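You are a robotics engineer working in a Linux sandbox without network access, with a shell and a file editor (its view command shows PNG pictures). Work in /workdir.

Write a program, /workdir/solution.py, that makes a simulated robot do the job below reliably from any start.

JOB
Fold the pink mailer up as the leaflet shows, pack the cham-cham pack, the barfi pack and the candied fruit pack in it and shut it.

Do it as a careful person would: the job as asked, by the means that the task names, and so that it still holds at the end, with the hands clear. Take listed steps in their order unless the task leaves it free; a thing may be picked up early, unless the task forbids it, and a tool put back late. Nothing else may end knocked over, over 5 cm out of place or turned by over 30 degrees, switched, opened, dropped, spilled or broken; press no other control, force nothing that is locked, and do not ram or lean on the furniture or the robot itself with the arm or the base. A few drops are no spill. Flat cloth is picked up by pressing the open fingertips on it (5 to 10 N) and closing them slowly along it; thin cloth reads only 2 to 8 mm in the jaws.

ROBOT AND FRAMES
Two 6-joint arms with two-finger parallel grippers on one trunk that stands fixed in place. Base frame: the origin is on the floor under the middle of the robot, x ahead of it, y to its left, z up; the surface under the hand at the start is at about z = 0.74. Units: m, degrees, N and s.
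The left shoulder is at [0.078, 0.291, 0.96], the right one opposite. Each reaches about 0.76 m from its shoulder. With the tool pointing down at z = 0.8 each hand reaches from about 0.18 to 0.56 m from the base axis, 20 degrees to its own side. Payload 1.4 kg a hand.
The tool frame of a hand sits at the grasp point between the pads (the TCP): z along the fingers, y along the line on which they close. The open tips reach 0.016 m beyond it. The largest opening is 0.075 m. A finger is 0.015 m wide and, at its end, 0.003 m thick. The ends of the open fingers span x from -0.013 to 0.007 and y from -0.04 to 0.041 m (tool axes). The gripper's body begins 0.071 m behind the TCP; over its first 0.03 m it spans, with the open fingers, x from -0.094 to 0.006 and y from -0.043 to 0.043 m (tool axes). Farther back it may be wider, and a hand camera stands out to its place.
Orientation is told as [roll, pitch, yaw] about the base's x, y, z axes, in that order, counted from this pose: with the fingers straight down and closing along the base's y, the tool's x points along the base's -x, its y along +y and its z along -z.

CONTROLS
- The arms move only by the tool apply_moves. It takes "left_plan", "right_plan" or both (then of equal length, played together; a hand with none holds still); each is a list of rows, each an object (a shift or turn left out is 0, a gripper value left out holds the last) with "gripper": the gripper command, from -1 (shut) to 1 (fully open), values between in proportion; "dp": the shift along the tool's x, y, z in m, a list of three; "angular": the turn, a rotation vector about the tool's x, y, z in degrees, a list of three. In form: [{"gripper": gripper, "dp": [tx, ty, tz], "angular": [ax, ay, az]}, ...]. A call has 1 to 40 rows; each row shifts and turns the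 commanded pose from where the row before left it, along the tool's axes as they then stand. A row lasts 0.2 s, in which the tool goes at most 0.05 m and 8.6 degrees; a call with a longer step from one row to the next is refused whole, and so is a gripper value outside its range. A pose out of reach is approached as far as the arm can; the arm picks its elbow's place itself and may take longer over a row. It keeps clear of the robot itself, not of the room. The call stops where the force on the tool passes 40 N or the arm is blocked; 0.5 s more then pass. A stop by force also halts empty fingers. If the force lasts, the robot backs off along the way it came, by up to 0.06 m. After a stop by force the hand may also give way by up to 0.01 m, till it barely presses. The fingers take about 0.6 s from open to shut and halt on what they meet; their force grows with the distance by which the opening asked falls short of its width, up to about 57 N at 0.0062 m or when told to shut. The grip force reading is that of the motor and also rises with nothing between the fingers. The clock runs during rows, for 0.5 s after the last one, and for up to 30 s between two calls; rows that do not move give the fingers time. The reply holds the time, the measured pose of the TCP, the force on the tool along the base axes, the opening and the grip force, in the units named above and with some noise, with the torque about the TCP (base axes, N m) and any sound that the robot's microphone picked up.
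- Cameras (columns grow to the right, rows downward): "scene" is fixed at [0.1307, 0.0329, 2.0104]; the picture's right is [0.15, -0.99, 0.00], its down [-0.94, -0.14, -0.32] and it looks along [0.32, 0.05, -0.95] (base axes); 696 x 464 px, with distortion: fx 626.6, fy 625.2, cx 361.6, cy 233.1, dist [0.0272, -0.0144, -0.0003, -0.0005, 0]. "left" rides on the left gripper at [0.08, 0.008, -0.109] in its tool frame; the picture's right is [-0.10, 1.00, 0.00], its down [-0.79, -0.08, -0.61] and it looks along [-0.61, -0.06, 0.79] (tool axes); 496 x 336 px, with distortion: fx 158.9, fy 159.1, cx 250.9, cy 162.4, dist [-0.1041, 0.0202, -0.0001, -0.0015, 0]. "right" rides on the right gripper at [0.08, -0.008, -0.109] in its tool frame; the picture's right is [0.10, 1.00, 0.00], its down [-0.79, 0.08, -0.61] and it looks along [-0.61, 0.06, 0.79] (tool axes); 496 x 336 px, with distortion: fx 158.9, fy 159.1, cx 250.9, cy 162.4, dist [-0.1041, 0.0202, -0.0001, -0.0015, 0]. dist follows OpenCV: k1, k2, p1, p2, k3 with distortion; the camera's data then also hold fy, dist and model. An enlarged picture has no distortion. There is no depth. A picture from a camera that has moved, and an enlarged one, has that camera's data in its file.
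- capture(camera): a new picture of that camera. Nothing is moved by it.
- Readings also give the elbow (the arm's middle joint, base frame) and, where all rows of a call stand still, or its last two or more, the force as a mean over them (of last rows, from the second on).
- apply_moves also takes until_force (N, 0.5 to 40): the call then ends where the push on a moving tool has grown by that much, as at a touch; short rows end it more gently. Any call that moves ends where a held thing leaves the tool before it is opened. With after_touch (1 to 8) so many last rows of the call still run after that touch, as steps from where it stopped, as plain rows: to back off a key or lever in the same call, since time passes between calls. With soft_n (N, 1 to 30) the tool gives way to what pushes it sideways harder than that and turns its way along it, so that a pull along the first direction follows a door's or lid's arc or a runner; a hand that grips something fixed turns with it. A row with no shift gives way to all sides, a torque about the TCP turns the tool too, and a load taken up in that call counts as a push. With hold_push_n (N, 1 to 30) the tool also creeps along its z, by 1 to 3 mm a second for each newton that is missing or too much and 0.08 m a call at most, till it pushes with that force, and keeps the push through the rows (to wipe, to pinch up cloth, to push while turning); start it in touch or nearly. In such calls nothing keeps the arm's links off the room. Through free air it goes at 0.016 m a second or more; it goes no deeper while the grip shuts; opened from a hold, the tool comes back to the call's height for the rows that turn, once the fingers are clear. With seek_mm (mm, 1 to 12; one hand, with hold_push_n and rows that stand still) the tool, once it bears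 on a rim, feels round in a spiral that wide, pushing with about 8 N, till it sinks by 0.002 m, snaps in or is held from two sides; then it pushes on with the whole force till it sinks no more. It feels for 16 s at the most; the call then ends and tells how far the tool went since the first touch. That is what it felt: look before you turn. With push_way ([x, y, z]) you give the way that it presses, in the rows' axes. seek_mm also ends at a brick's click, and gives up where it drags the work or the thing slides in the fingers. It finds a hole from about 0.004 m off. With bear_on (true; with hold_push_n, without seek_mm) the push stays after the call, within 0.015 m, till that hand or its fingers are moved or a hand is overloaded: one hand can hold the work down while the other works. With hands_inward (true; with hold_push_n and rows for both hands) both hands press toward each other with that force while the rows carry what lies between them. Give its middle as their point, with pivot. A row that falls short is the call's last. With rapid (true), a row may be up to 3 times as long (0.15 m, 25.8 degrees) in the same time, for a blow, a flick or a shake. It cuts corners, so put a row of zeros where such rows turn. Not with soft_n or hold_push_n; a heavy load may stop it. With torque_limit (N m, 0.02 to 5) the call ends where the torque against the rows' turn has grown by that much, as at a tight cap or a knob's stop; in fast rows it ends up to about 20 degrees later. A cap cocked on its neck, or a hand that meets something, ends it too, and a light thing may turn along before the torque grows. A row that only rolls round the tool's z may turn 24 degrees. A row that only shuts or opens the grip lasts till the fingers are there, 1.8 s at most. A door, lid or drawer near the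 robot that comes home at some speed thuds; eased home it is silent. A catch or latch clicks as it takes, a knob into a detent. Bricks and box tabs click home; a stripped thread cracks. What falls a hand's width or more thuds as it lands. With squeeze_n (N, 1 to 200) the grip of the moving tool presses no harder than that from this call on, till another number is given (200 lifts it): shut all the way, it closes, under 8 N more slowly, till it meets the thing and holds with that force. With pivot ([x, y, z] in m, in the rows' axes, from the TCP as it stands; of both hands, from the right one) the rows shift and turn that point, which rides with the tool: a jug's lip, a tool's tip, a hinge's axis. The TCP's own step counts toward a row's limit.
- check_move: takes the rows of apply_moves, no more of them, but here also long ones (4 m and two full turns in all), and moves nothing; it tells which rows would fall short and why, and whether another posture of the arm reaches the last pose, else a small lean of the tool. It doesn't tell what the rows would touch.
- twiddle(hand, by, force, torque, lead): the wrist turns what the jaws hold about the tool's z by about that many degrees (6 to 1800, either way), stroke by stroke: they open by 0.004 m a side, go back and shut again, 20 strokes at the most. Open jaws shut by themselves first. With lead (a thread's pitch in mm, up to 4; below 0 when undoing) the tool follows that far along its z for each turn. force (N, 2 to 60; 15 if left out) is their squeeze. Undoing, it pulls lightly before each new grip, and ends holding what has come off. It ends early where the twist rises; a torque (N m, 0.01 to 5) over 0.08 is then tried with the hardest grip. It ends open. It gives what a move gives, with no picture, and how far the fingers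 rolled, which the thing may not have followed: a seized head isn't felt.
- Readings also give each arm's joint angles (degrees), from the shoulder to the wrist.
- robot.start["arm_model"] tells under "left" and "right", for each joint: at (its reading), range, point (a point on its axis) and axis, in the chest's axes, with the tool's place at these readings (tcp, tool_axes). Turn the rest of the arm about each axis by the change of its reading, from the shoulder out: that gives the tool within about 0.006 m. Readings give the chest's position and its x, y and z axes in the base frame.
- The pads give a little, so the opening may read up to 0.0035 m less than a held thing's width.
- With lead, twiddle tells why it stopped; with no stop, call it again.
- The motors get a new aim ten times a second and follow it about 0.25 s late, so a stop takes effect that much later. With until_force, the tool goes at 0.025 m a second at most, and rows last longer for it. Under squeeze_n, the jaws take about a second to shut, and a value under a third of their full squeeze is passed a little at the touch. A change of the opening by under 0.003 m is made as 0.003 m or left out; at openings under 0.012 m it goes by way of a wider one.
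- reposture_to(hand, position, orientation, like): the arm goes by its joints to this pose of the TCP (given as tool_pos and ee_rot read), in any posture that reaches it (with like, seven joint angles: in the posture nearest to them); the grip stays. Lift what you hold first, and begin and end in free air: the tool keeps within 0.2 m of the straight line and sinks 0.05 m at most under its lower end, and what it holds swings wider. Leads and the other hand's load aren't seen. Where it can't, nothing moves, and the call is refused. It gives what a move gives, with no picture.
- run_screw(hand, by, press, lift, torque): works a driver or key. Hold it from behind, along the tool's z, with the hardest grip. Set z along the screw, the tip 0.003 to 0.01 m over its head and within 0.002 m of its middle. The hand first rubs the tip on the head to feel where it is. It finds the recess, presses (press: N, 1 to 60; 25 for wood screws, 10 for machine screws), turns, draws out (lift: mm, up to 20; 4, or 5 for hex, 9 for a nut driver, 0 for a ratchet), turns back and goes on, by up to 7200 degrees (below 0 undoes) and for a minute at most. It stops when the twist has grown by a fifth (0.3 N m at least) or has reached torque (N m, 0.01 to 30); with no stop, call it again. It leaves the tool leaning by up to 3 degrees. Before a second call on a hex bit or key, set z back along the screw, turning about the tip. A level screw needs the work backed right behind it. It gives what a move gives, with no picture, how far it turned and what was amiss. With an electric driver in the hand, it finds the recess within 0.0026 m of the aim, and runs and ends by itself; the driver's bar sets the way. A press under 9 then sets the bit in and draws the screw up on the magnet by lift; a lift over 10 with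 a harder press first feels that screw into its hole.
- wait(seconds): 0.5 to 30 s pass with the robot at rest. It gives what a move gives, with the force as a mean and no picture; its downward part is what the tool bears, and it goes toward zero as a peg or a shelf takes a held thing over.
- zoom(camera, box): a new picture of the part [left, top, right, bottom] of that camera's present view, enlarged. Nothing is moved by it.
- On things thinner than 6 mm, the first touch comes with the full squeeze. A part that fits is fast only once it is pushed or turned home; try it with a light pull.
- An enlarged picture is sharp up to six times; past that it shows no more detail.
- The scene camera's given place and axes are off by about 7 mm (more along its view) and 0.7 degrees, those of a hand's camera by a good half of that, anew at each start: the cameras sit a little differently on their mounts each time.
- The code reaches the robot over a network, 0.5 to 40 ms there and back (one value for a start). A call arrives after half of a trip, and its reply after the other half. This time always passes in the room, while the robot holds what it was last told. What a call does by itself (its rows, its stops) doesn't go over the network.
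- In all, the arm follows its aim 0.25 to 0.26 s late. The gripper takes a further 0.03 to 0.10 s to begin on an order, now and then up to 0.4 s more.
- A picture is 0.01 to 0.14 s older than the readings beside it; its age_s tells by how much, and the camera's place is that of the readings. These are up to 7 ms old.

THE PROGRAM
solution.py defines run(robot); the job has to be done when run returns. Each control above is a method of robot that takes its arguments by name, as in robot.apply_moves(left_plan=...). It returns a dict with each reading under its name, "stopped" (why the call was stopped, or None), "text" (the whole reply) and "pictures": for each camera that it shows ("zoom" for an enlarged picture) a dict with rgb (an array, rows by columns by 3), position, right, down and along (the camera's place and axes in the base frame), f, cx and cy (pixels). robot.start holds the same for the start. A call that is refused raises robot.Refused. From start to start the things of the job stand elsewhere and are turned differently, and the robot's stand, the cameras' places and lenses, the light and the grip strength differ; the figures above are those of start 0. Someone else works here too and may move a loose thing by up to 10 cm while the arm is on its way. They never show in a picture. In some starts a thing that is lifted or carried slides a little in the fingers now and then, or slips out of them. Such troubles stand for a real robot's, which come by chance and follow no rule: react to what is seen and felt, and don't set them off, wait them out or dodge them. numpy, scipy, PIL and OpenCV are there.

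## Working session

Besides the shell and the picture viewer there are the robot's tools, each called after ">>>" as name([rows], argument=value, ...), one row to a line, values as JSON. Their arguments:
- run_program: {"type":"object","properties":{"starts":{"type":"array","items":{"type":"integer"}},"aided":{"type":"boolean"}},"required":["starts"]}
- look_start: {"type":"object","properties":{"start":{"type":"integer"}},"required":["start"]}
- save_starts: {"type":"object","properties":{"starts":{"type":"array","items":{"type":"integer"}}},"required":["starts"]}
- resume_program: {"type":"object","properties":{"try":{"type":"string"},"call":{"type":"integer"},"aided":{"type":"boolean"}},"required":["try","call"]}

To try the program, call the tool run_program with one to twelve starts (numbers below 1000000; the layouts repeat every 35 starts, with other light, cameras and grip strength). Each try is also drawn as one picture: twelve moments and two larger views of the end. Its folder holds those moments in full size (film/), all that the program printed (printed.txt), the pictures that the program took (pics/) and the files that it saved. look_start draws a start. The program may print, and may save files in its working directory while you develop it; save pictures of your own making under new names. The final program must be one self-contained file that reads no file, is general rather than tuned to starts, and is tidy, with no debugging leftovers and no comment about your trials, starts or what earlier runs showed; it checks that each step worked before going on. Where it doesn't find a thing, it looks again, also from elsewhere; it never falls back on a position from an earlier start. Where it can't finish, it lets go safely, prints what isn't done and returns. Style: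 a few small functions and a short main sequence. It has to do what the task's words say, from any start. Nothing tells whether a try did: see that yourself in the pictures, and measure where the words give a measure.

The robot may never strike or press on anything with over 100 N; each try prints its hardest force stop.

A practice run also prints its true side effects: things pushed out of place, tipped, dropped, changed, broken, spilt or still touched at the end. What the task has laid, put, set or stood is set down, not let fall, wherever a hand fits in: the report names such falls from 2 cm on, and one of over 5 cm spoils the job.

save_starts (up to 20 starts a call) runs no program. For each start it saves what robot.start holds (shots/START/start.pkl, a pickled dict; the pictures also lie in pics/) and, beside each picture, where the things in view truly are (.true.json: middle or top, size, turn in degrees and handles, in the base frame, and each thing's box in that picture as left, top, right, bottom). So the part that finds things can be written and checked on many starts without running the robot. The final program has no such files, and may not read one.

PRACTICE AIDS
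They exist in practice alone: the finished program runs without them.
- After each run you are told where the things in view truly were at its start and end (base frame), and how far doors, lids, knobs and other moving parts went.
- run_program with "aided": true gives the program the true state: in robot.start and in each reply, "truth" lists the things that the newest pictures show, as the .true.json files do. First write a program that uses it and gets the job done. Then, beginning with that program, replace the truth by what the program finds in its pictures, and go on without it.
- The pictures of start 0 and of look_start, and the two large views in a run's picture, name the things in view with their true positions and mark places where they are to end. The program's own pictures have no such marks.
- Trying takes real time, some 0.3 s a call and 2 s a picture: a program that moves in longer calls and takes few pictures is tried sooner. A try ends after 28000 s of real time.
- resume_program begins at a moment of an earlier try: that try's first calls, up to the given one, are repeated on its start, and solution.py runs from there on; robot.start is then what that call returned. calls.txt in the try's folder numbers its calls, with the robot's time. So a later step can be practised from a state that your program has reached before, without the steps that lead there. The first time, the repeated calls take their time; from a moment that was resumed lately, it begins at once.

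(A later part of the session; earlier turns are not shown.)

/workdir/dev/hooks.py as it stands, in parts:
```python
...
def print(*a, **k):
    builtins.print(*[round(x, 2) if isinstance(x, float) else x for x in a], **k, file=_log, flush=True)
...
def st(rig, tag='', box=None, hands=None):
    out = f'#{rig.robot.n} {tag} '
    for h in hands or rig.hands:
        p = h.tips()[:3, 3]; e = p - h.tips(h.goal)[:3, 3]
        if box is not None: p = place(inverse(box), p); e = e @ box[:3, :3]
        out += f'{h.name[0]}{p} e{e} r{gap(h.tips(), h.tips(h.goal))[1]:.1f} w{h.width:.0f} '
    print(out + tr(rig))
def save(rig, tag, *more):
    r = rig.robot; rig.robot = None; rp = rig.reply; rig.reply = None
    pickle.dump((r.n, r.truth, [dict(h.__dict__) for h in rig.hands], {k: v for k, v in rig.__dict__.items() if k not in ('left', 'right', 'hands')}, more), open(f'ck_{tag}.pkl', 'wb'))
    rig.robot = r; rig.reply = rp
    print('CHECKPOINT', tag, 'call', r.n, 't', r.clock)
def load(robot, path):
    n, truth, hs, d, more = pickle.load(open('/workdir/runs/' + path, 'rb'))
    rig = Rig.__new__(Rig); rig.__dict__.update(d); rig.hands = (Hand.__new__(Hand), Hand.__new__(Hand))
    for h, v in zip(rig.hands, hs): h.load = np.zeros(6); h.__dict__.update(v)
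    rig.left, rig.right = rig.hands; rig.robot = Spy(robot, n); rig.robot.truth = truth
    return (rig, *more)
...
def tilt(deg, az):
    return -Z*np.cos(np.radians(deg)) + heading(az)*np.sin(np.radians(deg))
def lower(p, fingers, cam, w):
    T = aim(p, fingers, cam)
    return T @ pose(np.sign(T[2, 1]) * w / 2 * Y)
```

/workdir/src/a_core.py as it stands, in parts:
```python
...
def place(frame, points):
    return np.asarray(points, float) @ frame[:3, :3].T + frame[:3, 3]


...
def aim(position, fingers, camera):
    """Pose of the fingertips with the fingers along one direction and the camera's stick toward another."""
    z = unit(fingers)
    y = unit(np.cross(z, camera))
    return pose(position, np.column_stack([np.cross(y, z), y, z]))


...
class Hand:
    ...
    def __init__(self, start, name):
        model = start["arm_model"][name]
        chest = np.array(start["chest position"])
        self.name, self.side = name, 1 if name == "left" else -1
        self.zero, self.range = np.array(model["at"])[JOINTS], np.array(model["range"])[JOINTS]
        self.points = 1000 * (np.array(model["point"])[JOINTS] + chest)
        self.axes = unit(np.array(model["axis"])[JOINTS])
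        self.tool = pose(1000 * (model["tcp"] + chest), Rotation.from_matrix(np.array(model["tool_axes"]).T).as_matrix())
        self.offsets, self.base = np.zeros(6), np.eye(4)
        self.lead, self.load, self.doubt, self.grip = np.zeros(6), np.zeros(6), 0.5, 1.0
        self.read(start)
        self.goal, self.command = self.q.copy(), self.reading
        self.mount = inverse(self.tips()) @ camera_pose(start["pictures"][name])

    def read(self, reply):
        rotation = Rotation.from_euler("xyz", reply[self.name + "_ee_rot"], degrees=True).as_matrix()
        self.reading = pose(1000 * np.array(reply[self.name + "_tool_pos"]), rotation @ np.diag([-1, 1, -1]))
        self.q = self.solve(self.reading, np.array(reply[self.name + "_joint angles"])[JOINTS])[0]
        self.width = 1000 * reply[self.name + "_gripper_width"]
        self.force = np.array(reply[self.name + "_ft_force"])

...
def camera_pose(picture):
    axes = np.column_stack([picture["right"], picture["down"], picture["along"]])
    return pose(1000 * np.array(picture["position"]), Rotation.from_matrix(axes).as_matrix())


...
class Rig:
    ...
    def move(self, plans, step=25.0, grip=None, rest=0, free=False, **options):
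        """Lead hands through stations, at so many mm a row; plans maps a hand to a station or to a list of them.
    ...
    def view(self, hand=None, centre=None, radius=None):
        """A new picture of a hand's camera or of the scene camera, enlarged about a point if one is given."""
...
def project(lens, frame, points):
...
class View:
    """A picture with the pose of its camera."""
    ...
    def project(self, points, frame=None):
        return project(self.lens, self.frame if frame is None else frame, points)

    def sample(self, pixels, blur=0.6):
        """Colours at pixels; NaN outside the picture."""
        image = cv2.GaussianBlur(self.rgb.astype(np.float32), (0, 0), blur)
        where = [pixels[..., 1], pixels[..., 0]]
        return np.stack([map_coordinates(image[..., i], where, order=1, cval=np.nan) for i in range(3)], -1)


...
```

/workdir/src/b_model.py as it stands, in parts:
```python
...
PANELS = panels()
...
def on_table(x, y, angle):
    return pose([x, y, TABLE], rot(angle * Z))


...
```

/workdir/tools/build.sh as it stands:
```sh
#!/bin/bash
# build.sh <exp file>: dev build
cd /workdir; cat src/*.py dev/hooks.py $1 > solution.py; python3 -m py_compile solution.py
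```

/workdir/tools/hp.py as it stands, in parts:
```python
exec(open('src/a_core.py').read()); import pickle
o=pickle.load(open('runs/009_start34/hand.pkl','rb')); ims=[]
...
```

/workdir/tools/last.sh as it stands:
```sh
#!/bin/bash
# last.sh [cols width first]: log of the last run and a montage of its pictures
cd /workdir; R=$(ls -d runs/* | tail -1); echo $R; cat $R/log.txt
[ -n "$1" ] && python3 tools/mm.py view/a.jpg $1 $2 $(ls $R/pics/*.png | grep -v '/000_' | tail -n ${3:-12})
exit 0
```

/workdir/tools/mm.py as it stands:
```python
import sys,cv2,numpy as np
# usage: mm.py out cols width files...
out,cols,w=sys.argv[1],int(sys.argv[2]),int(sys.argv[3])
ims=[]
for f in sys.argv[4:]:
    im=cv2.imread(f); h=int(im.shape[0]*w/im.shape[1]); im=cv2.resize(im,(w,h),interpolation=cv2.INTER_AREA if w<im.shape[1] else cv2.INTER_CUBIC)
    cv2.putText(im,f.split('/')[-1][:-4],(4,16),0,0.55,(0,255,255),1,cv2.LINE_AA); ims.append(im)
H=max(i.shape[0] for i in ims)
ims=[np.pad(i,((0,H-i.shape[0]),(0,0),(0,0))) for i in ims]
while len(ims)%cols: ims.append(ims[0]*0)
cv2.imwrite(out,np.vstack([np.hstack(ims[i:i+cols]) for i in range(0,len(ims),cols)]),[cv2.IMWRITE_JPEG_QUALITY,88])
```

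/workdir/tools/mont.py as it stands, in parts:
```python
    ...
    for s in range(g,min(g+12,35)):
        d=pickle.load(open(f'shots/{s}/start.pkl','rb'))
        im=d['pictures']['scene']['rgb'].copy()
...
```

>>> resume_program(try="008_start34", call=29, aided=true)

```text
start 34: the program ran to its end; ended at 60 s after 14 calls; force stops 0; side effects: sweet box back is still touched; picture: runs/018_start34/film.png
truly, at the start (base frame, m): pink mailer middle [0.412, -0.018, 0.741], turned -97.0 degrees; cham-cham pack middle [0.368, -0.308, 0.752], turned -166.0 degrees; pink mailer inside top [0.416, -0.018, 0.743], turned -97.0 degrees; barfi pack middle [0.47, 0.261, 0.75], turned 16.0 degrees; candied fruit pack middle [0.538, -0.327, 0.75], turned 36.0 degrees; pink mailer left front ear middle [0.347, 0.099, 0.741], turned to -0.0 degrees (shut 90.0, open 0.0); pink mailer front wall middle [0.333, -0.007, 0.741], turned to 0.0 degrees (shut 90.0, open 0.0); pink mailer left outer wall middle [0.427, 0.099, 0.741], turned to -0.0 degrees (shut 90.0, open 0.0); pink mailer left wall top middle [0.431, 0.131, 0.741], turned to -0.0 degrees (shut 90.0, open 0.0); pink mailer left inner wall middle [0.435, 0.162, 0.741], turned to -0.0 degrees (shut 90.0, open 0.0); pink mailer right front ear middle [0.321, -0.114, 0.741], turned to -0.0 degrees (shut 90.0, open 0.0); pink mailer left back ear middle [0.504, 0.079, 0.741], turned to 0.0 degrees (shut 90.0, open 0.0); pink mailer right inner wall middle [0.39, -0.197, 0.741], turned to -0.0 degrees (shut 90.0, open 0.0); pink mailer right wall top middle [0.394, -0.166, 0.741], turned to -0.0 degrees (shut 90.0, open 0.0); pink mailer right outer wall middle [0.398, -0.134, 0.741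], turned to -0.0 degrees (shut 90.0, open 0.0); pink mailer back wall middle [0.492, -0.028, 0.741], turned to -0.0 degrees (shut 90.0, open 0.0)
truly, at the end (base frame, m): pink mailer middle [0.413, -0.017, 0.742], turned -97.0 degrees; cham-cham pack middle [0.368, -0.308, 0.752], turned -166.0 degrees; pink mailer inside top [0.417, -0.018, 0.743], turned -97.0 degrees; barfi pack middle [0.47, 0.261, 0.75], turned 16.0 degrees; candied fruit pack middle [0.538, -0.327, 0.75], turned 36.0 degrees; pink mailer back wall middle [0.493, -0.027, 0.741], turned to -0.0 degrees (shut 90.0, open 0.0); pink mailer right back ear middle [0.478, -0.133, 0.745], turned to 10.0 degrees (shut 90.0, open 0.0); pink mailer left back ear middle [0.504, 0.08, 0.742], turned to 0.0 degrees (shut 90.0, open 0.0); pink mailer right wall top middle [0.394, -0.166, 0.742], turned to -0.0 degrees (shut 90.0, open 0.0); pink mailer right outer wall middle [0.398, -0.134, 0.742], turned to 0.0 degrees (shut 90.0, open 0.0); pink mailer right inner wall middle [0.39, -0.197, 0.742], turned to -0.0 degrees (shut 90.0, open 0.0); pink mailer lid middle [0.571, -0.037, 0.741], turned to 0.0 degrees (shut 90.0, open 0.0); pink mailer right lid wing middle [0.559, -0.134, 0.742], turned to 0.0 degrees (shut 90.0, open 0.0); pink mailer left outer wall middle [0.427, 0.099, 0.742], turned to 0.0 degrees (shut 90.0, open 0.0); pink mailer left lid wing middle [0.583, 0.06, 0.742], turned to 0.0 degrees (shut 90.0, open 0.0); pink mailer left wall top middle [0.431, 0.132, 0.742], turned to -0.0 degrees (shut 90.0, open 0.0)
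truly, parts that move: pink mailer left front ear turns from 90 (shut) to 0 (open) degrees: -0 at the start, -0 to -0 on the way, -0 at the end; pink mailer front wall turns from 90 (shut) to 0 (open) degrees: 0 at the start, 0 to 0 on the way, 0 at the end; pink mailer left outer wall turns from 90 (shut) to 0 (open) degrees: -0 at the start, -0 to -0 on the way, 0 at the end; pink mailer left wall top turns from 90 (shut) to 0 (open) degrees: -0 at the start, -0 to -0 on the way, -0 at the end; pink mailer left inner wall turns from 90 (shut) to 0 (open) degrees: -0 at the start, -0 to -0 on the way, -0 at the end; pink mailer right front ear turns from 90 (shut) to 0 (open) degrees: -0 at the start, -0 to -0 on the way, -0 at the end; pink mailer left back ear turns from 90 (shut) to 0 (open) degrees: 0 at the start, 0 to 0 on the way, 0 at the end; pink mailer right inner wall turns from 90 (shut) to 0 (open) degrees: -0 at the start, -0 to -0 on the way, -0 at the end
```

```bash
cd /workdir; tools/last.sh
```

```text
runs/018_start34
#30 up l[-29.5  66.1  35.7] e[ 0.6 -3.7 -4.2] r0.8 w0 r[144.9  74.3  40.4] e[-1.1 -1.7  0.4] r0.3 w0 [412 -18 741 y-97 t0] B-0 rbe0 lbe0 rt-0 ro-0 ri-0 lo-0 rw0 L-0 lw0 lt-0
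#32 down 8 l[-28.5  69.6   2.4] e[ 1.5 -0.4 -0.6] r0.3 w0 r[144.5  74.6   1.4] e[ 0.5 -1.4  0.4] r0.4 w0 [412 -18 742 y-97 t0] B0 rbe0 rt-0 lbe0 ro-0 ri-0 L0 rw0 lo0 lw0 lt-0
#33 in r[130.4  76.1   2.1] e[-1.6  0.1  1.1] r0.2 w0 [412 -18 742 y-97 t0] rbe-0 B-0 lbe0 rt-0 ro0 ri-0 rw0 L0 lo0 lw0 lt-0
   F [-0.7, -7.3, 2.2] [1.9, -0.6, 14.5]
#34 -0.0 T2.0 r[130.7  76.3   2.9] e[-1.3  0.4  1.9] r0.2 w0 [412 -17 742 y-97 t0] rbe0 B-0 lbe0 rt-0 ro0 ri-0 rw0 L0 lo0 lw0 lt-0
   F [-3.6, -7.9, 0.1]
#35 0.5 T2.5 r[130.7  76.4   3.4] e[-1.3  0.4  2. ] r0.3 w0 [412 -17 742 y-97 t0] rbe1 B-0 lbe0 rt-0 ro0 ri-0 rw0 L0 lo0 lw0 lt-0
   F [-3.1, -7.0, 0.3]
#36 0.9 T3.0 r[130.3  76.7   4.3] e[-1.7  0.7  2.5] r0.3 w0 [412 -17 742 y-97 t0] rbe1 B-0 lbe0 rt-0 ro0 ri-0 rw0 L0 lo0 lw0 lt-0
   F [-2.4, -7.5, -0.6]
#37 1.4 T3.5 r[130.2  76.9   4.9] e[-1.8  0.9  2.7] r0.3 w0 [412 -17 742 y-97 t0] rbe2 B-0 lbe0 rt-0 ro0 ri-0 rw0 L0 lo0 lw0 lt-0
   F [0.2, -6.5, -1.1]
#38 2.0 T4.0 r[129.4  77.1   9.8] e[-2.5  1.1  7.2] r0.5 w0 [413 -17 742 y-97 t0] rbe8 B0 lbe0 rt-0 ro0 ri-0 rw0 L0 lo0 lw0 lt-0
   F [0.1, -6.2, -1.2]
#39 8.1 T4.5 r[127.4  77.4  18.6] e[-4.2  1.4 11. ] r0.4 w0 [413 -17 742 y-97 t0] rbe19 B0 lbe0 ro0 rt-0 ri-0 rw0 L0 lo0 lw0 lt-0
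   F [-1.8, -7.7, -0.2]
#40 18.9 T5.0 r[83.2 83.1 37.2] e[-46.3   7.1  21. ] r8.4 w0 [413 -17 742 y-97 t0] B0 rbe10 lbe0 rw0 ro0 L0 lo0 rt-0 lw0 ri-0 lt-0
   F [3.0, 1.1, -1.4]
#42 off r[145.5  76.   32.6] e[-0.5 -0.   1.4] r0.5 w0 [413 -17 742 y-97 t0] B0 rbe10 lbe0 rt-0 ro0 ri-0 L0 rw0 lo0 lw0 lt-0
#43 wait r[145.5  76.   32.6] e[-0.5 -0.   1.4] r0.5 w0 [413 -17 742 y-97 t0] B-0 rbe10 lbe0 rt-0 ro0 ri-0 L0 rw0 lo0 lw0 lt-0
CHECKPOINT ear call 43 t 59.8
real 39.74 cpu 0.83
```

```bash
cd /workdir
cat > dev/e12.py <<'E'
def exp(robot):
    rig,B=load(robot,'018_start34/ck_ear.pkl'); L,R=rig.hands
    W=lambda v: B[:3,:3]@v
    f=lambda u,z,t,v=76: B@lower([u,v,z],tilt(t,180),-Y,0)
    rig.move({R:[f(142,8,38),f(140,1,38),f(131,1,38)]},step=6); st(rig,'under',B,[R])
    def at(a,r=43,off=4):
        d=np.array([np.cos(np.radians(a)),0,np.sin(np.radians(a))]); n=np.array([-d[2],0,d[0]])
        u,_,z=np.array([85,0,1.5])+r*d-off*n
        return f(u,max(z,1),np.clip(70-a*0.6,-10,38)),n
    def go(angles,T,r=43):
        rig.move({R:[(at(a,r)[0],W(at(a)[1]*T)) for a in angles]},step=8); st(rig,f'{angles[-1]} T{T}',B,[R]); print('   F',rig.reply['right_ft_force'])
    go([20,30],1.5); go([45],2,38); go([30,15],0,38)
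    go([30,45,60],2,38); go([45,25],0,38)
    go([45,60,75,90],2,38); go([75,60,45],0,38)
    go([60,75,90,105],2,38); go([90,75,55],0,38)
    rig.robot.wait(seconds=20); st(rig,'wait',B,[R])
    go([75,90,105,120],2,38); go([105,90,70],0,38)
    go([90,105,120,135],2,38); go([120,105,90,75],0,38)
    rig.robot.wait(seconds=20); st(rig,'wait',B,[R])
    rig.view(R)
    save(rig,'ear2',B)
E
tools/build.sh dev/e12.py
```

```text
(no output)
```

>>> resume_program(try="018_start34", call=43, aided=true)

```text
start 34: the program ran to its end; ended at 125 s after 17 calls; force stops 0; side effects: sweet box back is still touched; sweet box right back ear is still touched; picture: runs/019_start34/film.png
truly, at the start (base frame, m): pink mailer middle [0.412, -0.018, 0.741], turned -97.0 degrees; cham-cham pack middle [0.368, -0.308, 0.752], turned -166.0 degrees; pink mailer inside top [0.416, -0.018, 0.743], turned -97.0 degrees; barfi pack middle [0.47, 0.261, 0.75], turned 16.0 degrees; candied fruit pack middle [0.538, -0.327, 0.75], turned 36.0 degrees; pink mailer left front ear middle [0.347, 0.099, 0.741], turned to -0.0 degrees (shut 90.0, open 0.0); pink mailer front wall middle [0.333, -0.007, 0.741], turned to 0.0 degrees (shut 90.0, open 0.0); pink mailer left outer wall middle [0.427, 0.099, 0.741], turned to -0.0 degrees (shut 90.0, open 0.0); pink mailer left wall top middle [0.431, 0.131, 0.741], turned to -0.0 degrees (shut 90.0, open 0.0); pink mailer left inner wall middle [0.435, 0.162, 0.741], turned to -0.0 degrees (shut 90.0, open 0.0); pink mailer right front ear middle [0.321, -0.114, 0.741], turned to -0.0 degrees (shut 90.0, open 0.0); pink mailer left back ear middle [0.504, 0.079, 0.741], turned to 0.0 degrees (shut 90.0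, open 0.0); pink mailer right inner wall middle [0.39, -0.197, 0.741], turned to -0.0 degrees (shut 90.0, open 0.0); pink mailer right wall top middle [0.394, -0.166, 0.741], turned to -0.0 degrees (shut 90.0, open 0.0); pink mailer right outer wall middle [0.398, -0.134, 0.741], turned to -0.0 degrees (shut 90.0, open 0.0); pink mailer back wall middle [0.492, -0.028, 0.741], turned to -0.0 degrees (shut 90.0, open 0.0)
truly, at the end (base frame, m): pink mailer middle [0.413, -0.017, 0.742], turned -97.0 degrees; cham-cham pack middle [0.368, -0.308, 0.752], turned -166.0 degrees; pink mailer inside top [0.417, -0.018, 0.743], turned -97.0 degrees; barfi pack middle [0.47, 0.261, 0.75], turned 16.0 degrees; candied fruit pack middle [0.538, -0.327, 0.75], turned 36.0 degrees; pink mailer right back ear middle [0.48, -0.112, 0.764], turned to 87.1 degrees (shut 90.0, open 0.0); pink mailer back wall middle [0.493, -0.027, 0.741], turned to 0.0 degrees (shut 90.0, open 0.0); pink mailer left back ear middle [0.504, 0.08, 0.742], turned to 0.0 degrees (shut 90.0, open 0.0); pink mailer right outer wall middle [0.398, -0.134, 0.742], turned to 0.0 degrees (shut 90.0, open 0.0); pink mailer right wall top middle [0.394, -0.166, 0.742], turned to -0.0 degrees (shut 90.0, open 0.0); pink mailer right lid wing middle [0.559, -0.134, 0.742], turned to 0.0 degrees (shut 90.0, open 0.0); pink mailer lid middle [0.571, -0.037, 0.742], turned to 0.0 degrees (shut 90.0, open 0.0); pink mailer left outer wall middle [0.427, 0.1, 0.742], turned to 0.0 degrees (shut 90.0, open 0.0); pink mailer left lid wing middle [0.583, 0.061, 0.742], turned to 0.0 degrees (shut 90.0, open 0.0); pink mailer right inner wall middle [0.39, -0.197, 0.742], turned to -0.0 degrees (shut 90.0, open 0.0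); pink mailer left wall top middle [0.431, 0.132, 0.742], turned to -0.0 degrees (shut 90.0, open 0.0)
truly, parts that move: pink mailer left front ear turns from 90 (shut) to 0 (open) degrees: -0 at the start, -0 to -0 on the way, -0 at the end; pink mailer front wall turns from 90 (shut) to 0 (open) degrees: 0 at the start, 0 to 0 on the way, 0 at the end; pink mailer left outer wall turns from 90 (shut) to 0 (open) degrees: -0 at the start, -0 to -0 on the way, 0 at the end; pink mailer left wall top turns from 90 (shut) to 0 (open) degrees: -0 at the start, -0 to -0 on the way, -0 at the end; pink mailer left inner wall turns from 90 (shut) to 0 (open) degrees: -0 at the start, -0 to -0 on the way, -0 at the end; pink mailer right front ear turns from 90 (shut) to 0 (open) degrees: -0 at the start, -0 to -0 on the way, -0 at the end; pink mailer left back ear turns from 90 (shut) to 0 (open) degrees: 0 at the start, 0 to 0 on the way, 0 at the end; pink mailer right inner wall turns from 90 (shut) to 0 (open) degrees: -0 at the start, -0 to -0 on the way, -0 at the end
```

```bash
cd /workdir; tools/last.sh | cut -c1-130
```

```text
runs/019_start34
#44 under r[131.3  77.9   3. ] e[0.3 1.9 2. ] r0.4 w0 [413 -17 742 y-97 t0] rbe10 B-0 lbe0 rt-0 ro0 ri-0 rw0 L0 lo0 lw0 lt-0
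#45 30 T1.5 r[123.4  78.3  22.1] e[-0.8  2.3  2.6] r0.5 w0 [413 -17 742 y-97 t0] rbe32 B-0 lbe0 rt-0 ro0 rw0 ri-0 L0 lo0 lw0 lt-0
   F [0.3, -2.0, -2.2]
#46 45 T2 r[115.3  78.6  31.3] e[0.6 2.6 5.8] r0.5 w0 [413 -17 742 y-97 t0] rbe47 B-0 lbe0 ro0 rt-0 rw0 L0 ri-0 lo0 lw0 lt-0
   F [0.6, -2.2, -0.6]
#47 15 T0 r[125.2  77.4   9.1] e[2.4 1.4 1.7] r0.4 w0 [413 -17 742 y-97 t0] rbe25 B-0 lbe0 rt-0 ro0 ri-0 rw0 L0 lo0 lw0 lt-0
   F [0.2, -0.1, 1.2]
#48 60 T2 r[101.2  77.1  34.6] e[-6.2  1.1  2.2] r1.4 w0 [413 -17 742 y-97 t0] rbe65 B-0 lbe0 ro0 rw0 rt-0 L0 lo0 ri-0 lw0 lt-0
   F [-0.4, -1.2, -3.3]
#49 25 T0 r[122.1  77.2  13.7] e[ 1.   1.2 -0.3] r0.4 w0 [413 -17 742 y-97 t0] rbe32 B-0 lbe0 ro0 rt-0 rw0 ri-0 L0 lo0 lw0 lt-0
   F [1.2, 1.0, 0.8]
#50 90 T2 r[80.8 78.8 43.3] e[-8.2  2.8  3.8] r1.6 w0 [413 -17 742 y-97 t0] rbe98 B-0 lbe0 L0 rw0 ro0 lo0 lw0 rt-0 ri-0 lt-0
   F [-4.0, -2.7, 1.4]
#51 45 T0 r[114.5  76.8  27.3] e[-0.2  0.8  1.7] r0.2 w0 [413 -17 742 y-97 t0] rbe49 B-0 lbe0 ro0 rt-0 rw0 L0 ri-0 lo0 lw0 lt-0
   F [-0.3, 0.7, 0.4]
#52 105 T2 r[72.1 78.7 41.4] e[-6.9  2.7  2.1] r1.9 w0 [413 -17 742 y-97 t0] rbe111 B-0 lbe0 L0 rw0 ro0 lo0 lw0 rt-0 lt-0 ri-0
   F [-2.8, -1.7, -0.1]
#53 55 T0 r[110.8  79.1  32.4] e[0.8 3.1 2. ] r0.6 w0 [413 -17 742 y-97 t0] rbe57 B-0 lbe0 ro0 rt-0 rw0 L0 ri-0 lo0 lw0 lt-0
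   F [0.0, 0.2, 1.1]
#54 wait r[110.8  79.1  32.4] e[0.8 3.1 2. ] r0.6 w0 [413 -17 742 y-97 t0] rbe55 B-0 lbe0 ro0 rt-0 rw0 L0 ri-0 lo0 lw0 lt-0
#55 120 T2 r[62.2 77.9 36. ] e[-7.2  1.9 -0.4] r1.7 w0 [413 -17 742 y-97 t0] rbe127 B-0 lbe0 L0 rw0 ro0 lo0 lw0 rt-0 lt-0 ri-0
   F [-6.1, -3.9, 1.8]
#56 70 T0 r[103.2  76.7  37.5] e[1.4 0.7 1.6] r0.4 w0 [413 -17 742 y-97 t0] rbe69 B-0 lbe0 ro0 rt-0 rw0 L0 lo0 ri-0 lw0 lt-0
   F [4.8, 0.8, -0.6]
  TEXT 57 right hand out of reach, approached as far as the arm can: row 8 (row 8: the arm would meet the other arm; short by 0.00
#57 135 T2 r[65.2 80.6 38.5] e[0. 0. 0.] r0.0 w0 [413 -17 742 y-97 t0] rbe120 B0 lbe0 L0 rw0 ro0 lo0 lw0 rt-0 lt-0 ri-0
   F [-3.5, -4.0, -0.5]
#58 75 T0 r[89.2 72.7 25.1] e[ -9.5  -3.3 -12.1] r1.2 w0 [413 -17 742 y-97 t0] rbe90 B0 lbe0 ro0 rt-0 rw0 L0 lo0 lw0 ri-0 lt-0
   F [5.0, 2.1, -0.6]
#59 wait r[89.2 72.7 25.1] e[ -9.5  -3.3 -12.1] r1.2 w0 [413 -17 742 y-97 t0] rbe87 B0 lbe0 ro0 rt-0 rw0 L0 lo0 lw0 ri-0 lt-0
CHECKPOINT ear2 call 60 t 125.4
real 111.07 cpu 0.88
```

```bash
cd /workdir
grep -n "short" runs/019_start34/calls.txt runs/019_start34/log.txt | cut -c1-400
cat > dev/e12.py <<'E'
def exp(robot):
    rig,B=load(robot,'018_start34/ck_ear.pkl'); L,R=rig.hands
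    W=lambda v: B[:3,:3]@v
    hold=lambda z,u=-30: B@aim([u,70,z],tilt(12,0),-Y)
    rig.move({L:[hold(3),hold(20),hold(20,-75),hold(3,-75),(hold(3,-75),-8*Z)]},step=15)
    f=lambda u,z,t,v=76: B@lower([u,v,z],tilt(t,180),-Y,0)
    rig.move({R:[f(142,8,38),f(140,1,38),f(131,1,38)]},step=6); st(rig,'under',B,[R])
    def at(a,r=43,off=4):
        d=np.array([np.cos(np.radians(a)),0,np.sin(np.radians(a))]); n=np.array([-d[2],0,d[0]])
        u,_,z=np.array([85,0,1.5])+r*d-off*n
        return f(u,max(z,1),np.clip(70-a*0.6,5,38)),n
    def go(angles,T,r=43):
        rig.move({R:[(at(a,r)[0],W(at(a)[1]*T)) for a in angles]},step=10); st(rig,f'{angles[-1]} T{T}',B,[R])
    go([20,30],1.5); go([45,60,75,90],1.5,38); go([75,60,45,20],0,38)
    go([45,60,75,90,105,120],1.5,38); go([105,90,70,50,30],0,38)
    go([50,70,90,105,120,135,150],1.5,38); go([135,120,105,90,75,60,40],0,38)
    go([60,75,90,105,120,135,150,165],1.5,38); go([150,135,120,105,90,75,60,45],0,38)
    go([60,75,90,105,120,135,150,165,175],3,38); rig.robot.wait(seconds=10); go([165,150,135,120,105,90,75,60,45],0,38)
    rig.robot.wait(seconds=10); st(rig,'wait',B,[R])
    rig.robot.wait(seconds=30); st(rig,'wait',B,[R])
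    save(rig,'ear2',B)
E
tools/build.sh dev/e12.py
```

```text
runs/019_start34/log.txt:25:  TEXT 57 right hand out of reach, approached as far as the arm can: row 8 (row 8: the arm would meet the other arm; short by 0.005 m and 4.0 degrees)
```

>>> resume_program(try="018_start34", call=43, aided=true)

```text
start 34: the program ran to its end; ended at 145 s after 16 calls; force stops 0; side effects: sweet box back is still touched; picture: runs/020_start34/film.png
truly, at the start (base frame, m): pink mailer middle [0.412, -0.018, 0.741], turned -97.0 degrees; cham-cham pack middle [0.368, -0.308, 0.752], turned -166.0 degrees; pink mailer inside top [0.416, -0.018, 0.743], turned -97.0 degrees; barfi pack middle [0.47, 0.261, 0.75], turned 16.0 degrees; candied fruit pack middle [0.538, -0.327, 0.75], turned 36.0 degrees; pink mailer left front ear middle [0.347, 0.099, 0.741], turned to -0.0 degrees (shut 90.0, open 0.0); pink mailer front wall middle [0.333, -0.007, 0.741], turned to 0.0 degrees (shut 90.0, open 0.0); pink mailer left outer wall middle [0.427, 0.099, 0.741], turned to -0.0 degrees (shut 90.0, open 0.0); pink mailer left wall top middle [0.431, 0.131, 0.741], turned to -0.0 degrees (shut 90.0, open 0.0); pink mailer left inner wall middle [0.435, 0.162, 0.741], turned to -0.0 degrees (shut 90.0, open 0.0); pink mailer right front ear middle [0.321, -0.114, 0.741], turned to -0.0 degrees (shut 90.0, open 0.0); pink mailer left back ear middle [0.504, 0.079, 0.741], turned to 0.0 degrees (shut 90.0, open 0.0); pink mailer right inner wall middle [0.39, -0.197, 0.741], turned to -0.0 degrees (shut 90.0, open 0.0); pink mailer right wall top middle [0.394, -0.166, 0.741], turned to -0.0 degrees (shut 90.0, open 0.0); pink mailer right outer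 wall middle [0.398, -0.134, 0.741], turned to -0.0 degrees (shut 90.0, open 0.0); pink mailer back wall middle [0.492, -0.028, 0.741], turned to -0.0 degrees (shut 90.0, open 0.0)
truly, at the end (base frame, m): pink mailer middle [0.413, -0.017, 0.742], turned -97.0 degrees; cham-cham pack middle [0.368, -0.308, 0.752], turned -166.0 degrees; pink mailer inside top [0.417, -0.018, 0.743], turned -97.0 degrees; barfi pack middle [0.47, 0.261, 0.75], turned 16.0 degrees; candied fruit pack middle [0.538, -0.327, 0.75], turned 36.0 degrees; pink mailer left back ear middle [0.504, 0.08, 0.742], turned to 0.0 degrees (shut 90.0, open 0.0); pink mailer right back ear middle [0.481, -0.106, 0.763], turned to 103.3 degrees (shut 90.0, open 0.0); pink mailer back wall middle [0.493, -0.027, 0.741], turned to -0.0 degrees (shut 90.0, open 0.0); pink mailer left outer wall middle [0.427, 0.099, 0.742], turned to 0.0 degrees (shut 90.0, open 0.0); pink mailer right outer wall middle [0.398, -0.134, 0.742], turned to 0.0 degrees (shut 90.0, open 0.0); pink mailer right wall top middle [0.394, -0.166, 0.742], turned to -0.0 degrees (shut 90.0, open 0.0); pink mailer left lid wing middle [0.583, 0.061, 0.742], turned to 0.0 degrees (shut 90.0, open 0.0); pink mailer right lid wing middle [0.559, -0.134, 0.742], turned to 0.0 degrees (shut 90.0, open 0.0); pink mailer right inner wall middle [0.39, -0.197, 0.742], turned to -0.0 degrees (shut 90.0, open 0.0); pink mailer left wall top middle [0.431, 0.132, 0.742], turned to -0.0 degrees (shut 90.0, open 0.0); pink mailer lid middle [0.571, -0.037, 0.741], turned to 0.0 degrees (shut 90.0, open 0.0)
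truly, parts that move: pink mailer left front ear turns from 90 (shut) to 0 (open) degrees: -0 at the start, -0 to -0 on the way, -0 at the end; pink mailer front wall turns from 90 (shut) to 0 (open) degrees: 0 at the start, 0 to 0 on the way, 0 at the end; pink mailer left outer wall turns from 90 (shut) to 0 (open) degrees: -0 at the start, -0 to -0 on the way, 0 at the end; pink mailer left wall top turns from 90 (shut) to 0 (open) degrees: -0 at the start, -0 to -0 on the way, -0 at the end; pink mailer left inner wall turns from 90 (shut) to 0 (open) degrees: -0 at the start, -0 to -0 on the way, -0 at the end; pink mailer right front ear turns from 90 (shut) to 0 (open) degrees: -0 at the start, -0 to -0 on the way, -0 at the end; pink mailer left back ear turns from 90 (shut) to 0 (open) degrees: 0 at the start, 0 to 0 on the way, 0 at the end; pink mailer right inner wall turns from 90 (shut) to 0 (open) degrees: -0 at the start, -0 to -0 on the way, -0 at the end
```

```bash
cd /workdir; tools/last.sh | cut -c1-130
```

```text
runs/020_start34
#45 under r[135.1  76.6   2.6] e[4.1 0.6 1.6] r0.8 w0 [413 -17 742 y-97 t0] lbe0 rbe10 rt-0 B0 lo0 ro0 ri-0 lw0 rw0 lt-0 L0
#46 30 T1.5 r[123.9  76.6  21.6] e[-0.3  0.6  2.1] r0.2 w0 [413 -17 742 y-97 t0] rbe31 lbe0 B0 lo0 rt-0 ro0 ri-0 lw0 rw0 lt-0 L0
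#47 90 T1.5 r[85.8 77.1 42.2] e[-3.2  1.1  2.7] r1.1 w0 [413 -17 742 y-97 t0] rbe91 lbe0 B0 lo0 lw0 ro0 rw0 lt-0 rt-0 L0 li-0
#48 20 T0 r[121.5  76.   10.9] e[-0.6 -0.   0.1] r0.4 w0 [413 -17 742 y-97 t0] rbe44 lbe0 ro0 B0 rt-0 lo0 ri-0 rw0 lw0 lt-0 L0
#49 120 T1.5 r[65.4 78.5 36.7] e[-4.1  2.5  0.3] r1.1 w0 [413 -17 742 y-97 t0] rbe123 lbe0 B0 lo0 lw0 rw0 lt-0 ro0 L0 rt-0 li-0
#50 30 T0 r[118.1  74.9  17.3] e[-1.8 -1.1  0.3] r0.4 w0 [413 -17 742 y-97 t0] rbe61 lbe0 ro0 B0 rt-0 lo0 lw0 rw0 ri-0 lt-0 L0
#51 150 T1.5 r[51.3 77.7 22.4] e[-2.8  1.7 -1.6] r0.6 w0 [413 -17 742 y-97 t0] rbe152 lbe0 B0 lo0 lw0 rw0 lt-0 ro0 L0 li-0 rt-0
#52 40 T0 r[117.3  75.4  22.4] e[ 0.6 -0.6 -0.5] r0.3 w0 [413 -17 742 y-97 t0] lbe0 rbe77 B0 ro0 lo0 rt-0 lw0 rw0 ri-0 lt-0 L0
#53 165 T1.5 r[48.1 76.9 14.8] e[-1.3  0.9 -0.4] r0.7 w0 [413 -17 742 y-97 t0] rbe165 lbe0 B0 lo0 lw0 rw0 L0 lt-0 ro-0 li-0 rt-0
#54 45 T0 r[115.3  76.5  27.4] e[0.6 0.5 1.8] r0.3 w0 [413 -17 742 y-97 t0] lbe0 rbe84 B0 lo0 ro-0 rt-0 lw0 rw0 ri-0 lt-0 L0
#55 175 T3 r[44.6 76.6 10.2] e[-2.9  0.6  1.4] r0.6 w0 [413 -17 742 y-97 t0] rbe172 lbe0 B0 lo0 lw0 L0 rw0 lt-0 ro0 li-0 rt0
#57 45 T0 r[115.8  77.2  27.3] e[1.1 1.2 1.7] r0.4 w0 [413 -17 742 y-97 t0] lbe0 rbe103 B0 lo0 ro0 rt0 lw0 rw0 ri0 lt-0 L0
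#58 wait r[115.8  77.2  27.3] e[1.1 1.2 1.7] r0.4 w0 [413 -17 742 y-97 t0] lbe0 rbe103 B0 lo0 ro0 rt0 lw0 rw0 ri0 lt-0 L0
#59 wait r[115.8  77.2  27.3] e[1.1 1.2 1.7] r0.4 w0 [413 -17 742 y-97 t0] lbe0 rbe103 B-0 lo0 ro0 rt-0 lw0 rw0 ri-0 lt-0 L0
CHECKPOINT ear2 call 59 t 145.1
real 110.96 cpu 0.92
```

```bash
cd /workdir
python3 - <<'E'
s=open('dev/e12.py').read()
a=s.index("    go([20,30],1.5)")
s=s[:a]+'''    go([20,30],1.5); go([45,60,75,90],1.5,38); rig.robot.wait(seconds=10); st(rig,'10s',B,[R]); go([75,60,45,25],0,38)
    go([45,60,75,90],1.5,38); rig.robot.wait(seconds=30); st(rig,'30s',B,[R]); go([75,60,45,30],0,38)
    go([45,60,75,90,105,120],1.5,38); rig.robot.wait(seconds=30); st(rig,'30s',B,[R]); go([105,90,70,50,35],0,38)
    rig.robot.wait(seconds=10); st(rig,'wait',B,[R])
    rig.robot.wait(seconds=30); st(rig,'wait',B,[R])
'''
open('dev/e13.py','w').write(s)
E
tools/build.sh dev/e13.py
```

```text
(no output)
```

>>> resume_program(try="018_start34", call=43, aided=true)

```text
start 34: the program ran to its end; ended at 192 s after 14 calls; force stops 0; side effects: sweet box back is still touched; picture: runs/021_start34/film.png
truly, at the start (base frame, m): pink mailer middle [0.412, -0.018, 0.741], turned -97.0 degrees; cham-cham pack middle [0.368, -0.308, 0.752], turned -166.0 degrees; pink mailer inside top [0.416, -0.018, 0.743], turned -97.0 degrees; barfi pack middle [0.47, 0.261, 0.75], turned 16.0 degrees; candied fruit pack middle [0.538, -0.327, 0.75], turned 36.0 degrees; pink mailer left front ear middle [0.347, 0.099, 0.741], turned to -0.0 degrees (shut 90.0, open 0.0); pink mailer front wall middle [0.333, -0.007, 0.741], turned to 0.0 degrees (shut 90.0, open 0.0); pink mailer left outer wall middle [0.427, 0.099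, 0.741], turned to -0.0 degrees (shut 90.0, open 0.0); pink mailer left wall top middle [0.431, 0.131, 0.741], turned to -0.0 degrees (shut 90.0, open 0.0); pink mailer left inner wall middle [0.435, 0.162, 0.741], turned to -0.0 degrees (shut 90.0, open 0.0); pink mailer right front ear middle [0.321, -0.114, 0.741], turned to -0.0 degrees (shut 90.0, open 0.0); pink mailer left back ear middle [0.504, 0.079, 0.741], turned to 0.0 degrees (shut 90.0, open 0.0); pink mailer right inner wall middle [0.39, -0.197, 0.741], turned to -0.0 degrees (shut 90.0, open 0.0); pink mailer right wall top middle [0.394, -0.166, 0.741], turned to -0.0 degrees (shut 90.0, open 0.0); pink mailer right outer wall middle [0.398, -0.134, 0.741], turned to -0.0 degrees (shut 90.0, open 0.0); pink mailer back wall middle [0.492, -0.028, 0.741], turned to -0.0 degrees (shut 90.0, open 0.0)
truly, at the end (base frame, m): pink mailer middle [0.413, -0.017, 0.742], turned -97.0 degrees; cham-cham pack middle [0.368, -0.308, 0.752], turned -166.0 degrees; pink mailer inside top [0.417, -0.018, 0.743], turned -97.0 degrees; barfi pack middle [0.47, 0.261, 0.75], turned 16.0 degrees; candied fruit pack middle [0.538, -0.327, 0.75], turned 36.0 degrees; pink mailer left back ear middle [0.504, 0.08, 0.742], turned to 0.0 degrees (shut 90.0, open 0.0); pink mailer right back ear middle [0.48, -0.117, 0.763], turned to 73.8 degrees (shut 90.0, open 0.0); pink mailer back wall middle [0.493, -0.027, 0.741], turned to -0.0 degrees (shut 90.0, open 0.0); pink mailer right outer wall middle [0.398, -0.134, 0.742], turned to -0.0 degrees (shut 90.0, open 0.0); pink mailer right wall top middle [0.394, -0.166, 0.742], turned to 0.0 degrees (shut 90.0, open 0.0); pink mailer left outer wall middle [0.427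, 0.1, 0.742], turned to 0.0 degrees (shut 90.0, open 0.0); pink mailer left lid wing middle [0.583, 0.061, 0.742], turned to 0.0 degrees (shut 90.0, open 0.0); pink mailer right inner wall middle [0.39, -0.197, 0.742], turned to 0.0 degrees (shut 90.0, open 0.0); pink mailer right lid wing middle [0.559, -0.134, 0.742], turned to 0.0 degrees (shut 90.0, open 0.0); pink mailer left wall top middle [0.431, 0.132, 0.742], turned to -0.0 degrees (shut 90.0, open 0.0); pink mailer lid middle [0.571, -0.037, 0.741], turned to 0.0 degrees (shut 90.0, open 0.0)
truly, parts that move: pink mailer left front ear turns from 90 (shut) to 0 (open) degrees: -0 at the start, -0 to -0 on the way, -0 at the end; pink mailer front wall turns from 90 (shut) to 0 (open) degrees: 0 at the start, 0 to 0 on the way, 0 at the end; pink mailer left outer wall turns from 90 (shut) to 0 (open) degrees: -0 at the start, -0 to -0 on the way, 0 at the end; pink mailer left wall top turns from 90 (shut) to 0 (open) degrees: -0 at the start, -0 to -0 on the way, -0 at the end; pink mailer left inner wall turns from 90 (shut) to 0 (open) degrees: -0 at the start, -0 to -0 on the way, -0 at the end; pink mailer right front ear turns from 90 (shut) to 0 (open) degrees: -0 at the start, -0 to -0 on the way, -0 at the end; pink mailer left back ear turns from 90 (shut) to 0 (open) degrees: 0 at the start, 0 to 0 on the way, 0 at the end; pink mailer right inner wall turns from 90 (shut) to 0 (open) degrees: -0 at the start, -0 to -0 on the way, 0 at the end
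```

```bash
cd /workdir; tools/last.sh | cut -c1-130
```

```text
runs/021_start34
#45 under r[131.6  76.8   2.6] e[0.6 0.8 1.6] r0.4 w0 [413 -17 742 y-97 t0] rbe10 lbe0 rt-0 B0 ro0 lo0 ri-0 lw0 rw0 lt-0 L0
#46 30 T1.5 r[123.8  77.9  21. ] e[-0.4  1.9  1.5] r0.3 w0 [413 -17 742 y-97 t0] rbe31 lbe0 B0 lo0 rt-0 ro0 lw0 ri-0 rw0 lt-0 L0
#47 90 T1.5 r[85.6 77.6 42. ] e[-3.4  1.6  2.5] r0.9 w0 [413 -17 742 y-97 t0] rbe91 lbe0 B0 lo0 lw0 ro0 rw0 lt-0 rt-0 L0 li-0
#48 10s r[85.6 77.6 42. ] e[-3.4  1.6  2.5] r0.9 w0 [413 -17 742 y-97 t0] rbe92 lbe0 B0 lo0 lw0 ro0 rw0 lt-0 rt-0 L0 li-0
#49 25 T0 r[120.2  75.6  14.1] e[-0.9 -0.4  0.2] r0.2 w0 [413 -17 742 y-97 t0] rbe53 lbe0 ro0 B0 rt-0 lo0 rw0 ri-0 lw0 lt-0 L0
#50 90 T1.5 r[83.9 78.7 41.4] e[-5.1  2.7  1.9] r1.2 w0 [413 -17 742 y-97 t0] rbe94 lbe0 B0 lo0 lw0 rw0 ro-0 lt-0 rt-0 L0 li-0
#51 30s r[83.9 78.7 41.4] e[-5.1  2.7  1.9] r1.2 w0 [413 -17 742 y-97 t0] rbe96 lbe0 B-0 lo0 lw0 rw0 ro-0 lt-0 rt-0 L0 li-0
#52 30 T0 r[118.7  77.1  18.5] e[-1.2  1.1  1.4] r0.1 w0 [413 -17 742 y-97 t0] rbe56 lbe0 B-0 ro-0 lo0 rt-0 rw0 lw0 ri-0 lt-0 L0
#53 120 T1.5 r[65.1 77.7 37.5] e[-4.4  1.7  1.1] r1.0 w0 [413 -17 742 y-97 t0] rbe122 lbe0 B-0 lo0 lw0 rw0 lt-0 ro-0 L0 rt-0 li-0
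#54 30s r[65.1 77.7 37.5] e[-4.4  1.7  1.1] r1.0 w0 [413 -17 742 y-97 t0] rbe125 lbe0 B-0 lo0 lw0 rw0 lt-0 ro-0 L0 rt-0 li-0
#55 35 T0 r[119.   76.3  21.9] e[0.6 0.3 1.9] r0.4 w0 [413 -17 742 y-97 t0] lbe0 rbe74 B-0 ro-0 lo0 rt-0 lw0 rw0 ri-0 lt-0 L0
#56 wait r[119.   76.3  21.9] e[0.6 0.3 1.9] r0.4 w0 [413 -17 742 y-97 t0] lbe0 rbe74 B-0 ro-0 lo0 rt-0 lw0 rw0 ri-0 lt-0 L0
#57 wait r[119.   76.3  21.9] e[0.6 0.3 1.9] r0.4 w0 [413 -17 742 y-97 t0] lbe0 rbe74 B-0 ro-0 rt0 lo0 lw0 ri0 rw0 lt-0 L0
real 194.59 cpu 0.81
```

```bash
cd /workdir
cat tools/rect.py | head -40; python3 - <<'E'
import json,glob
j=json.load(open(glob.glob('/workdir/shots/5/pics/*scene.true.json')[0]))
print(type(j)); 
for t in (j if isinstance(j,list) else j['things']): print({k:v for k,v in t.items() if k in('name','centre','size','yaw','top')})
E
```

```text
import json,numpy as np,cv2
def proj(c,P):
    d=P-np.array(c['position']); x=d@np.array(c['right']);y=d@np.array(c['down']);z=d@np.array(c['along'])
    return np.stack([c['cx']+c['f']*x/z,c['cy']+c['f']*y/z],-1)
c=json.load(open('runs/003_start0/pics/013_zoom.json')); im=cv2.imread('runs/003_start0/pics/013_zoom.png'); print(c)
a=np.radians(37); u=np.array([np.cos(a),np.sin(a),0]);v=np.array([-np.sin(a),np.cos(a),0])
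X,Y=np.meshgrid(np.arange(-230,230,1/3),np.arange(290,-140,-1/3))
P=np.array([.466,.049,.743])+X[...,None]*u/1000+Y[...,None]*v/1000
m=proj(c,P).astype(np.float32)
o=cv2.remap(im,m[...,0],m[...,1],cv2.INTER_CUBIC)
cv2.imwrite('view/rect.png',o)
<class 'dict'>
{'name': 'pink mailer', 'centre': [0.369, 0.021, 0.741], 'size': [0.176, 0.103, 0.003], 'yaw': -51.0}
{'name': 'cham-cham pack', 'centre': [0.406, -0.297, 0.752], 'size': [0.1, 0.045, 0.024], 'yaw': -169.0}
{'name': 'pink mailer inside', 'top': [0.373, 0.023, 0.743], 'size': [0.132, 0.076], 'yaw': -51.0}
{'name': 'barfi pack', 'centre': [0.303, 0.25, 0.75], 'size': [0.075, 0.04, 0.02], 'yaw': -108.0}
{'name': 'candied fruit pack', 'centre': [0.604, -0.27, 0.75], 'size': [0.055, 0.04, 0.02], 'yaw': -76.0}
{'name': 'press spindle', 'centre': [0.348, -0.592, 0.786], 'size': [0.026, 0.026, 0.072], 'yaw': 90.0}
{'name': 'brass pillar sleeve', 'centre': [0.374, -0.537, 0.789], 'size': [0.018, 0.017, 0.078], 'yaw': -90.0}
{'name': 'steel leg sleeve', 'centre': [0.322, -0.537, 0.773], 'size': [0.018, 0.017, 0.046], 'yaw': -90.0}
{'name': 'brass pillar sleeve', 'centre': [0.374, -0.482, 0.789], 'size': [0.018, 0.017, 0.078], 'yaw': -90.0}
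{'name': 'steel leg sleeve', 'centre': [0.322, -0.482, 0.773], 'size': [0.018, 0.017, 0.046], 'yaw': -90.0}
{'name': 'brass pillar sleeve', 'centre': [0.374, -0.427, 0.789], 'size': [0.018, 0.017, 0.078], 'yaw': -90.0}
{'name': 'peg board', 'centre': [0.348, -0.507, 0.754], 'size': [0.21, 0.1, 0.028], 'yaw': -90.0}
{'name': 'steel leg sleeve', 'centre': [0.322, -0.427, 0.773], 'size': [0.018, 0.017, 0.046], 'yaw': -90.0}
{'name': 'pink mailer left outer wall', 'centre': [0.296, 0.112, 0.741]}
{'name': 'pink mailer left wall top', 'centre': [0.275, 0.137, 0.741]}
{'name': 'pink mailer left back ear', 'centre': [0.364, 0.154, 0.741]}
```

```bash
cd /workdir; cat > tools/maps.py <<'E'
import json,glob,pickle,sys
exec(open('src/a_core.py').read()+open('src/b_model.py').read())
ims=[]
for s in range(35):
    st=pickle.load(open(f'shots/{s}/start.pkl','rb')); p=st['pictures']['scene']
    v=View(p,camera_pose(p)); c=4
    ys,xs=np.meshgrid(np.arange(640,-640,-c),np.arange(900,160,-c))
    im=np.nan_to_num(v.sample(v.project(np.dstack([xs,ys,xs*0+740.])))).astype(np.uint8)[...,::-1].copy()
    px=lambda P: np.int32(np.round(np.c_[(640-P[:,1])/c,(900-P[:,0])/c]))
    T={}
    for f in glob.glob(f'shots/{s}/pics/*.true.json'):
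        for t in json.load(open(f))['things']: T[t['name']+str(t.get('centre'))]=t
    for t in T.values():
        if t['name']=='pink mailer':
            B=on_table(t['centre'][0]*1000,t['centre'][1]*1000,t['yaw'])
            for *_,o in PANELS.values(): cv2.polylines(im,[px(place(B,np.c_[o,o[:,0]*0]))],True,(255,0,255),1)
        elif 'size' in t and 'centre' in t and 'mailer' not in t['name']:
            B=on_table(t['centre'][0]*1000,t['centre'][1]*1000,t.get('yaw',0)); o=np.array([[1,1,0],[1,-1,0],[-1,-1,0],[-1,1,0]])*np.array(t['size'])*500
            cv2.polylines(im,[px(place(B,o))],True,(0,255,255) if 'pack' in t['name'] else (0,0,255),1)
    cv2.circle(im,(160,int((900-430)/c)),int(235/c),(255,255,255),1)
    cv2.putText(im,str(s),(3,16),0,0.6,(255,255,255),2); ims.append(im)
ims.append(ims[0]*0)
cv2.imwrite('view/a.jpg',np.vstack([np.hstack(ims[i:i+5]) for i in range(0,35,5)]),[cv2.IMWRITE_JPEG_QUALITY,90])
E
python3 tools/maps.py
```

```text
(no output)
```

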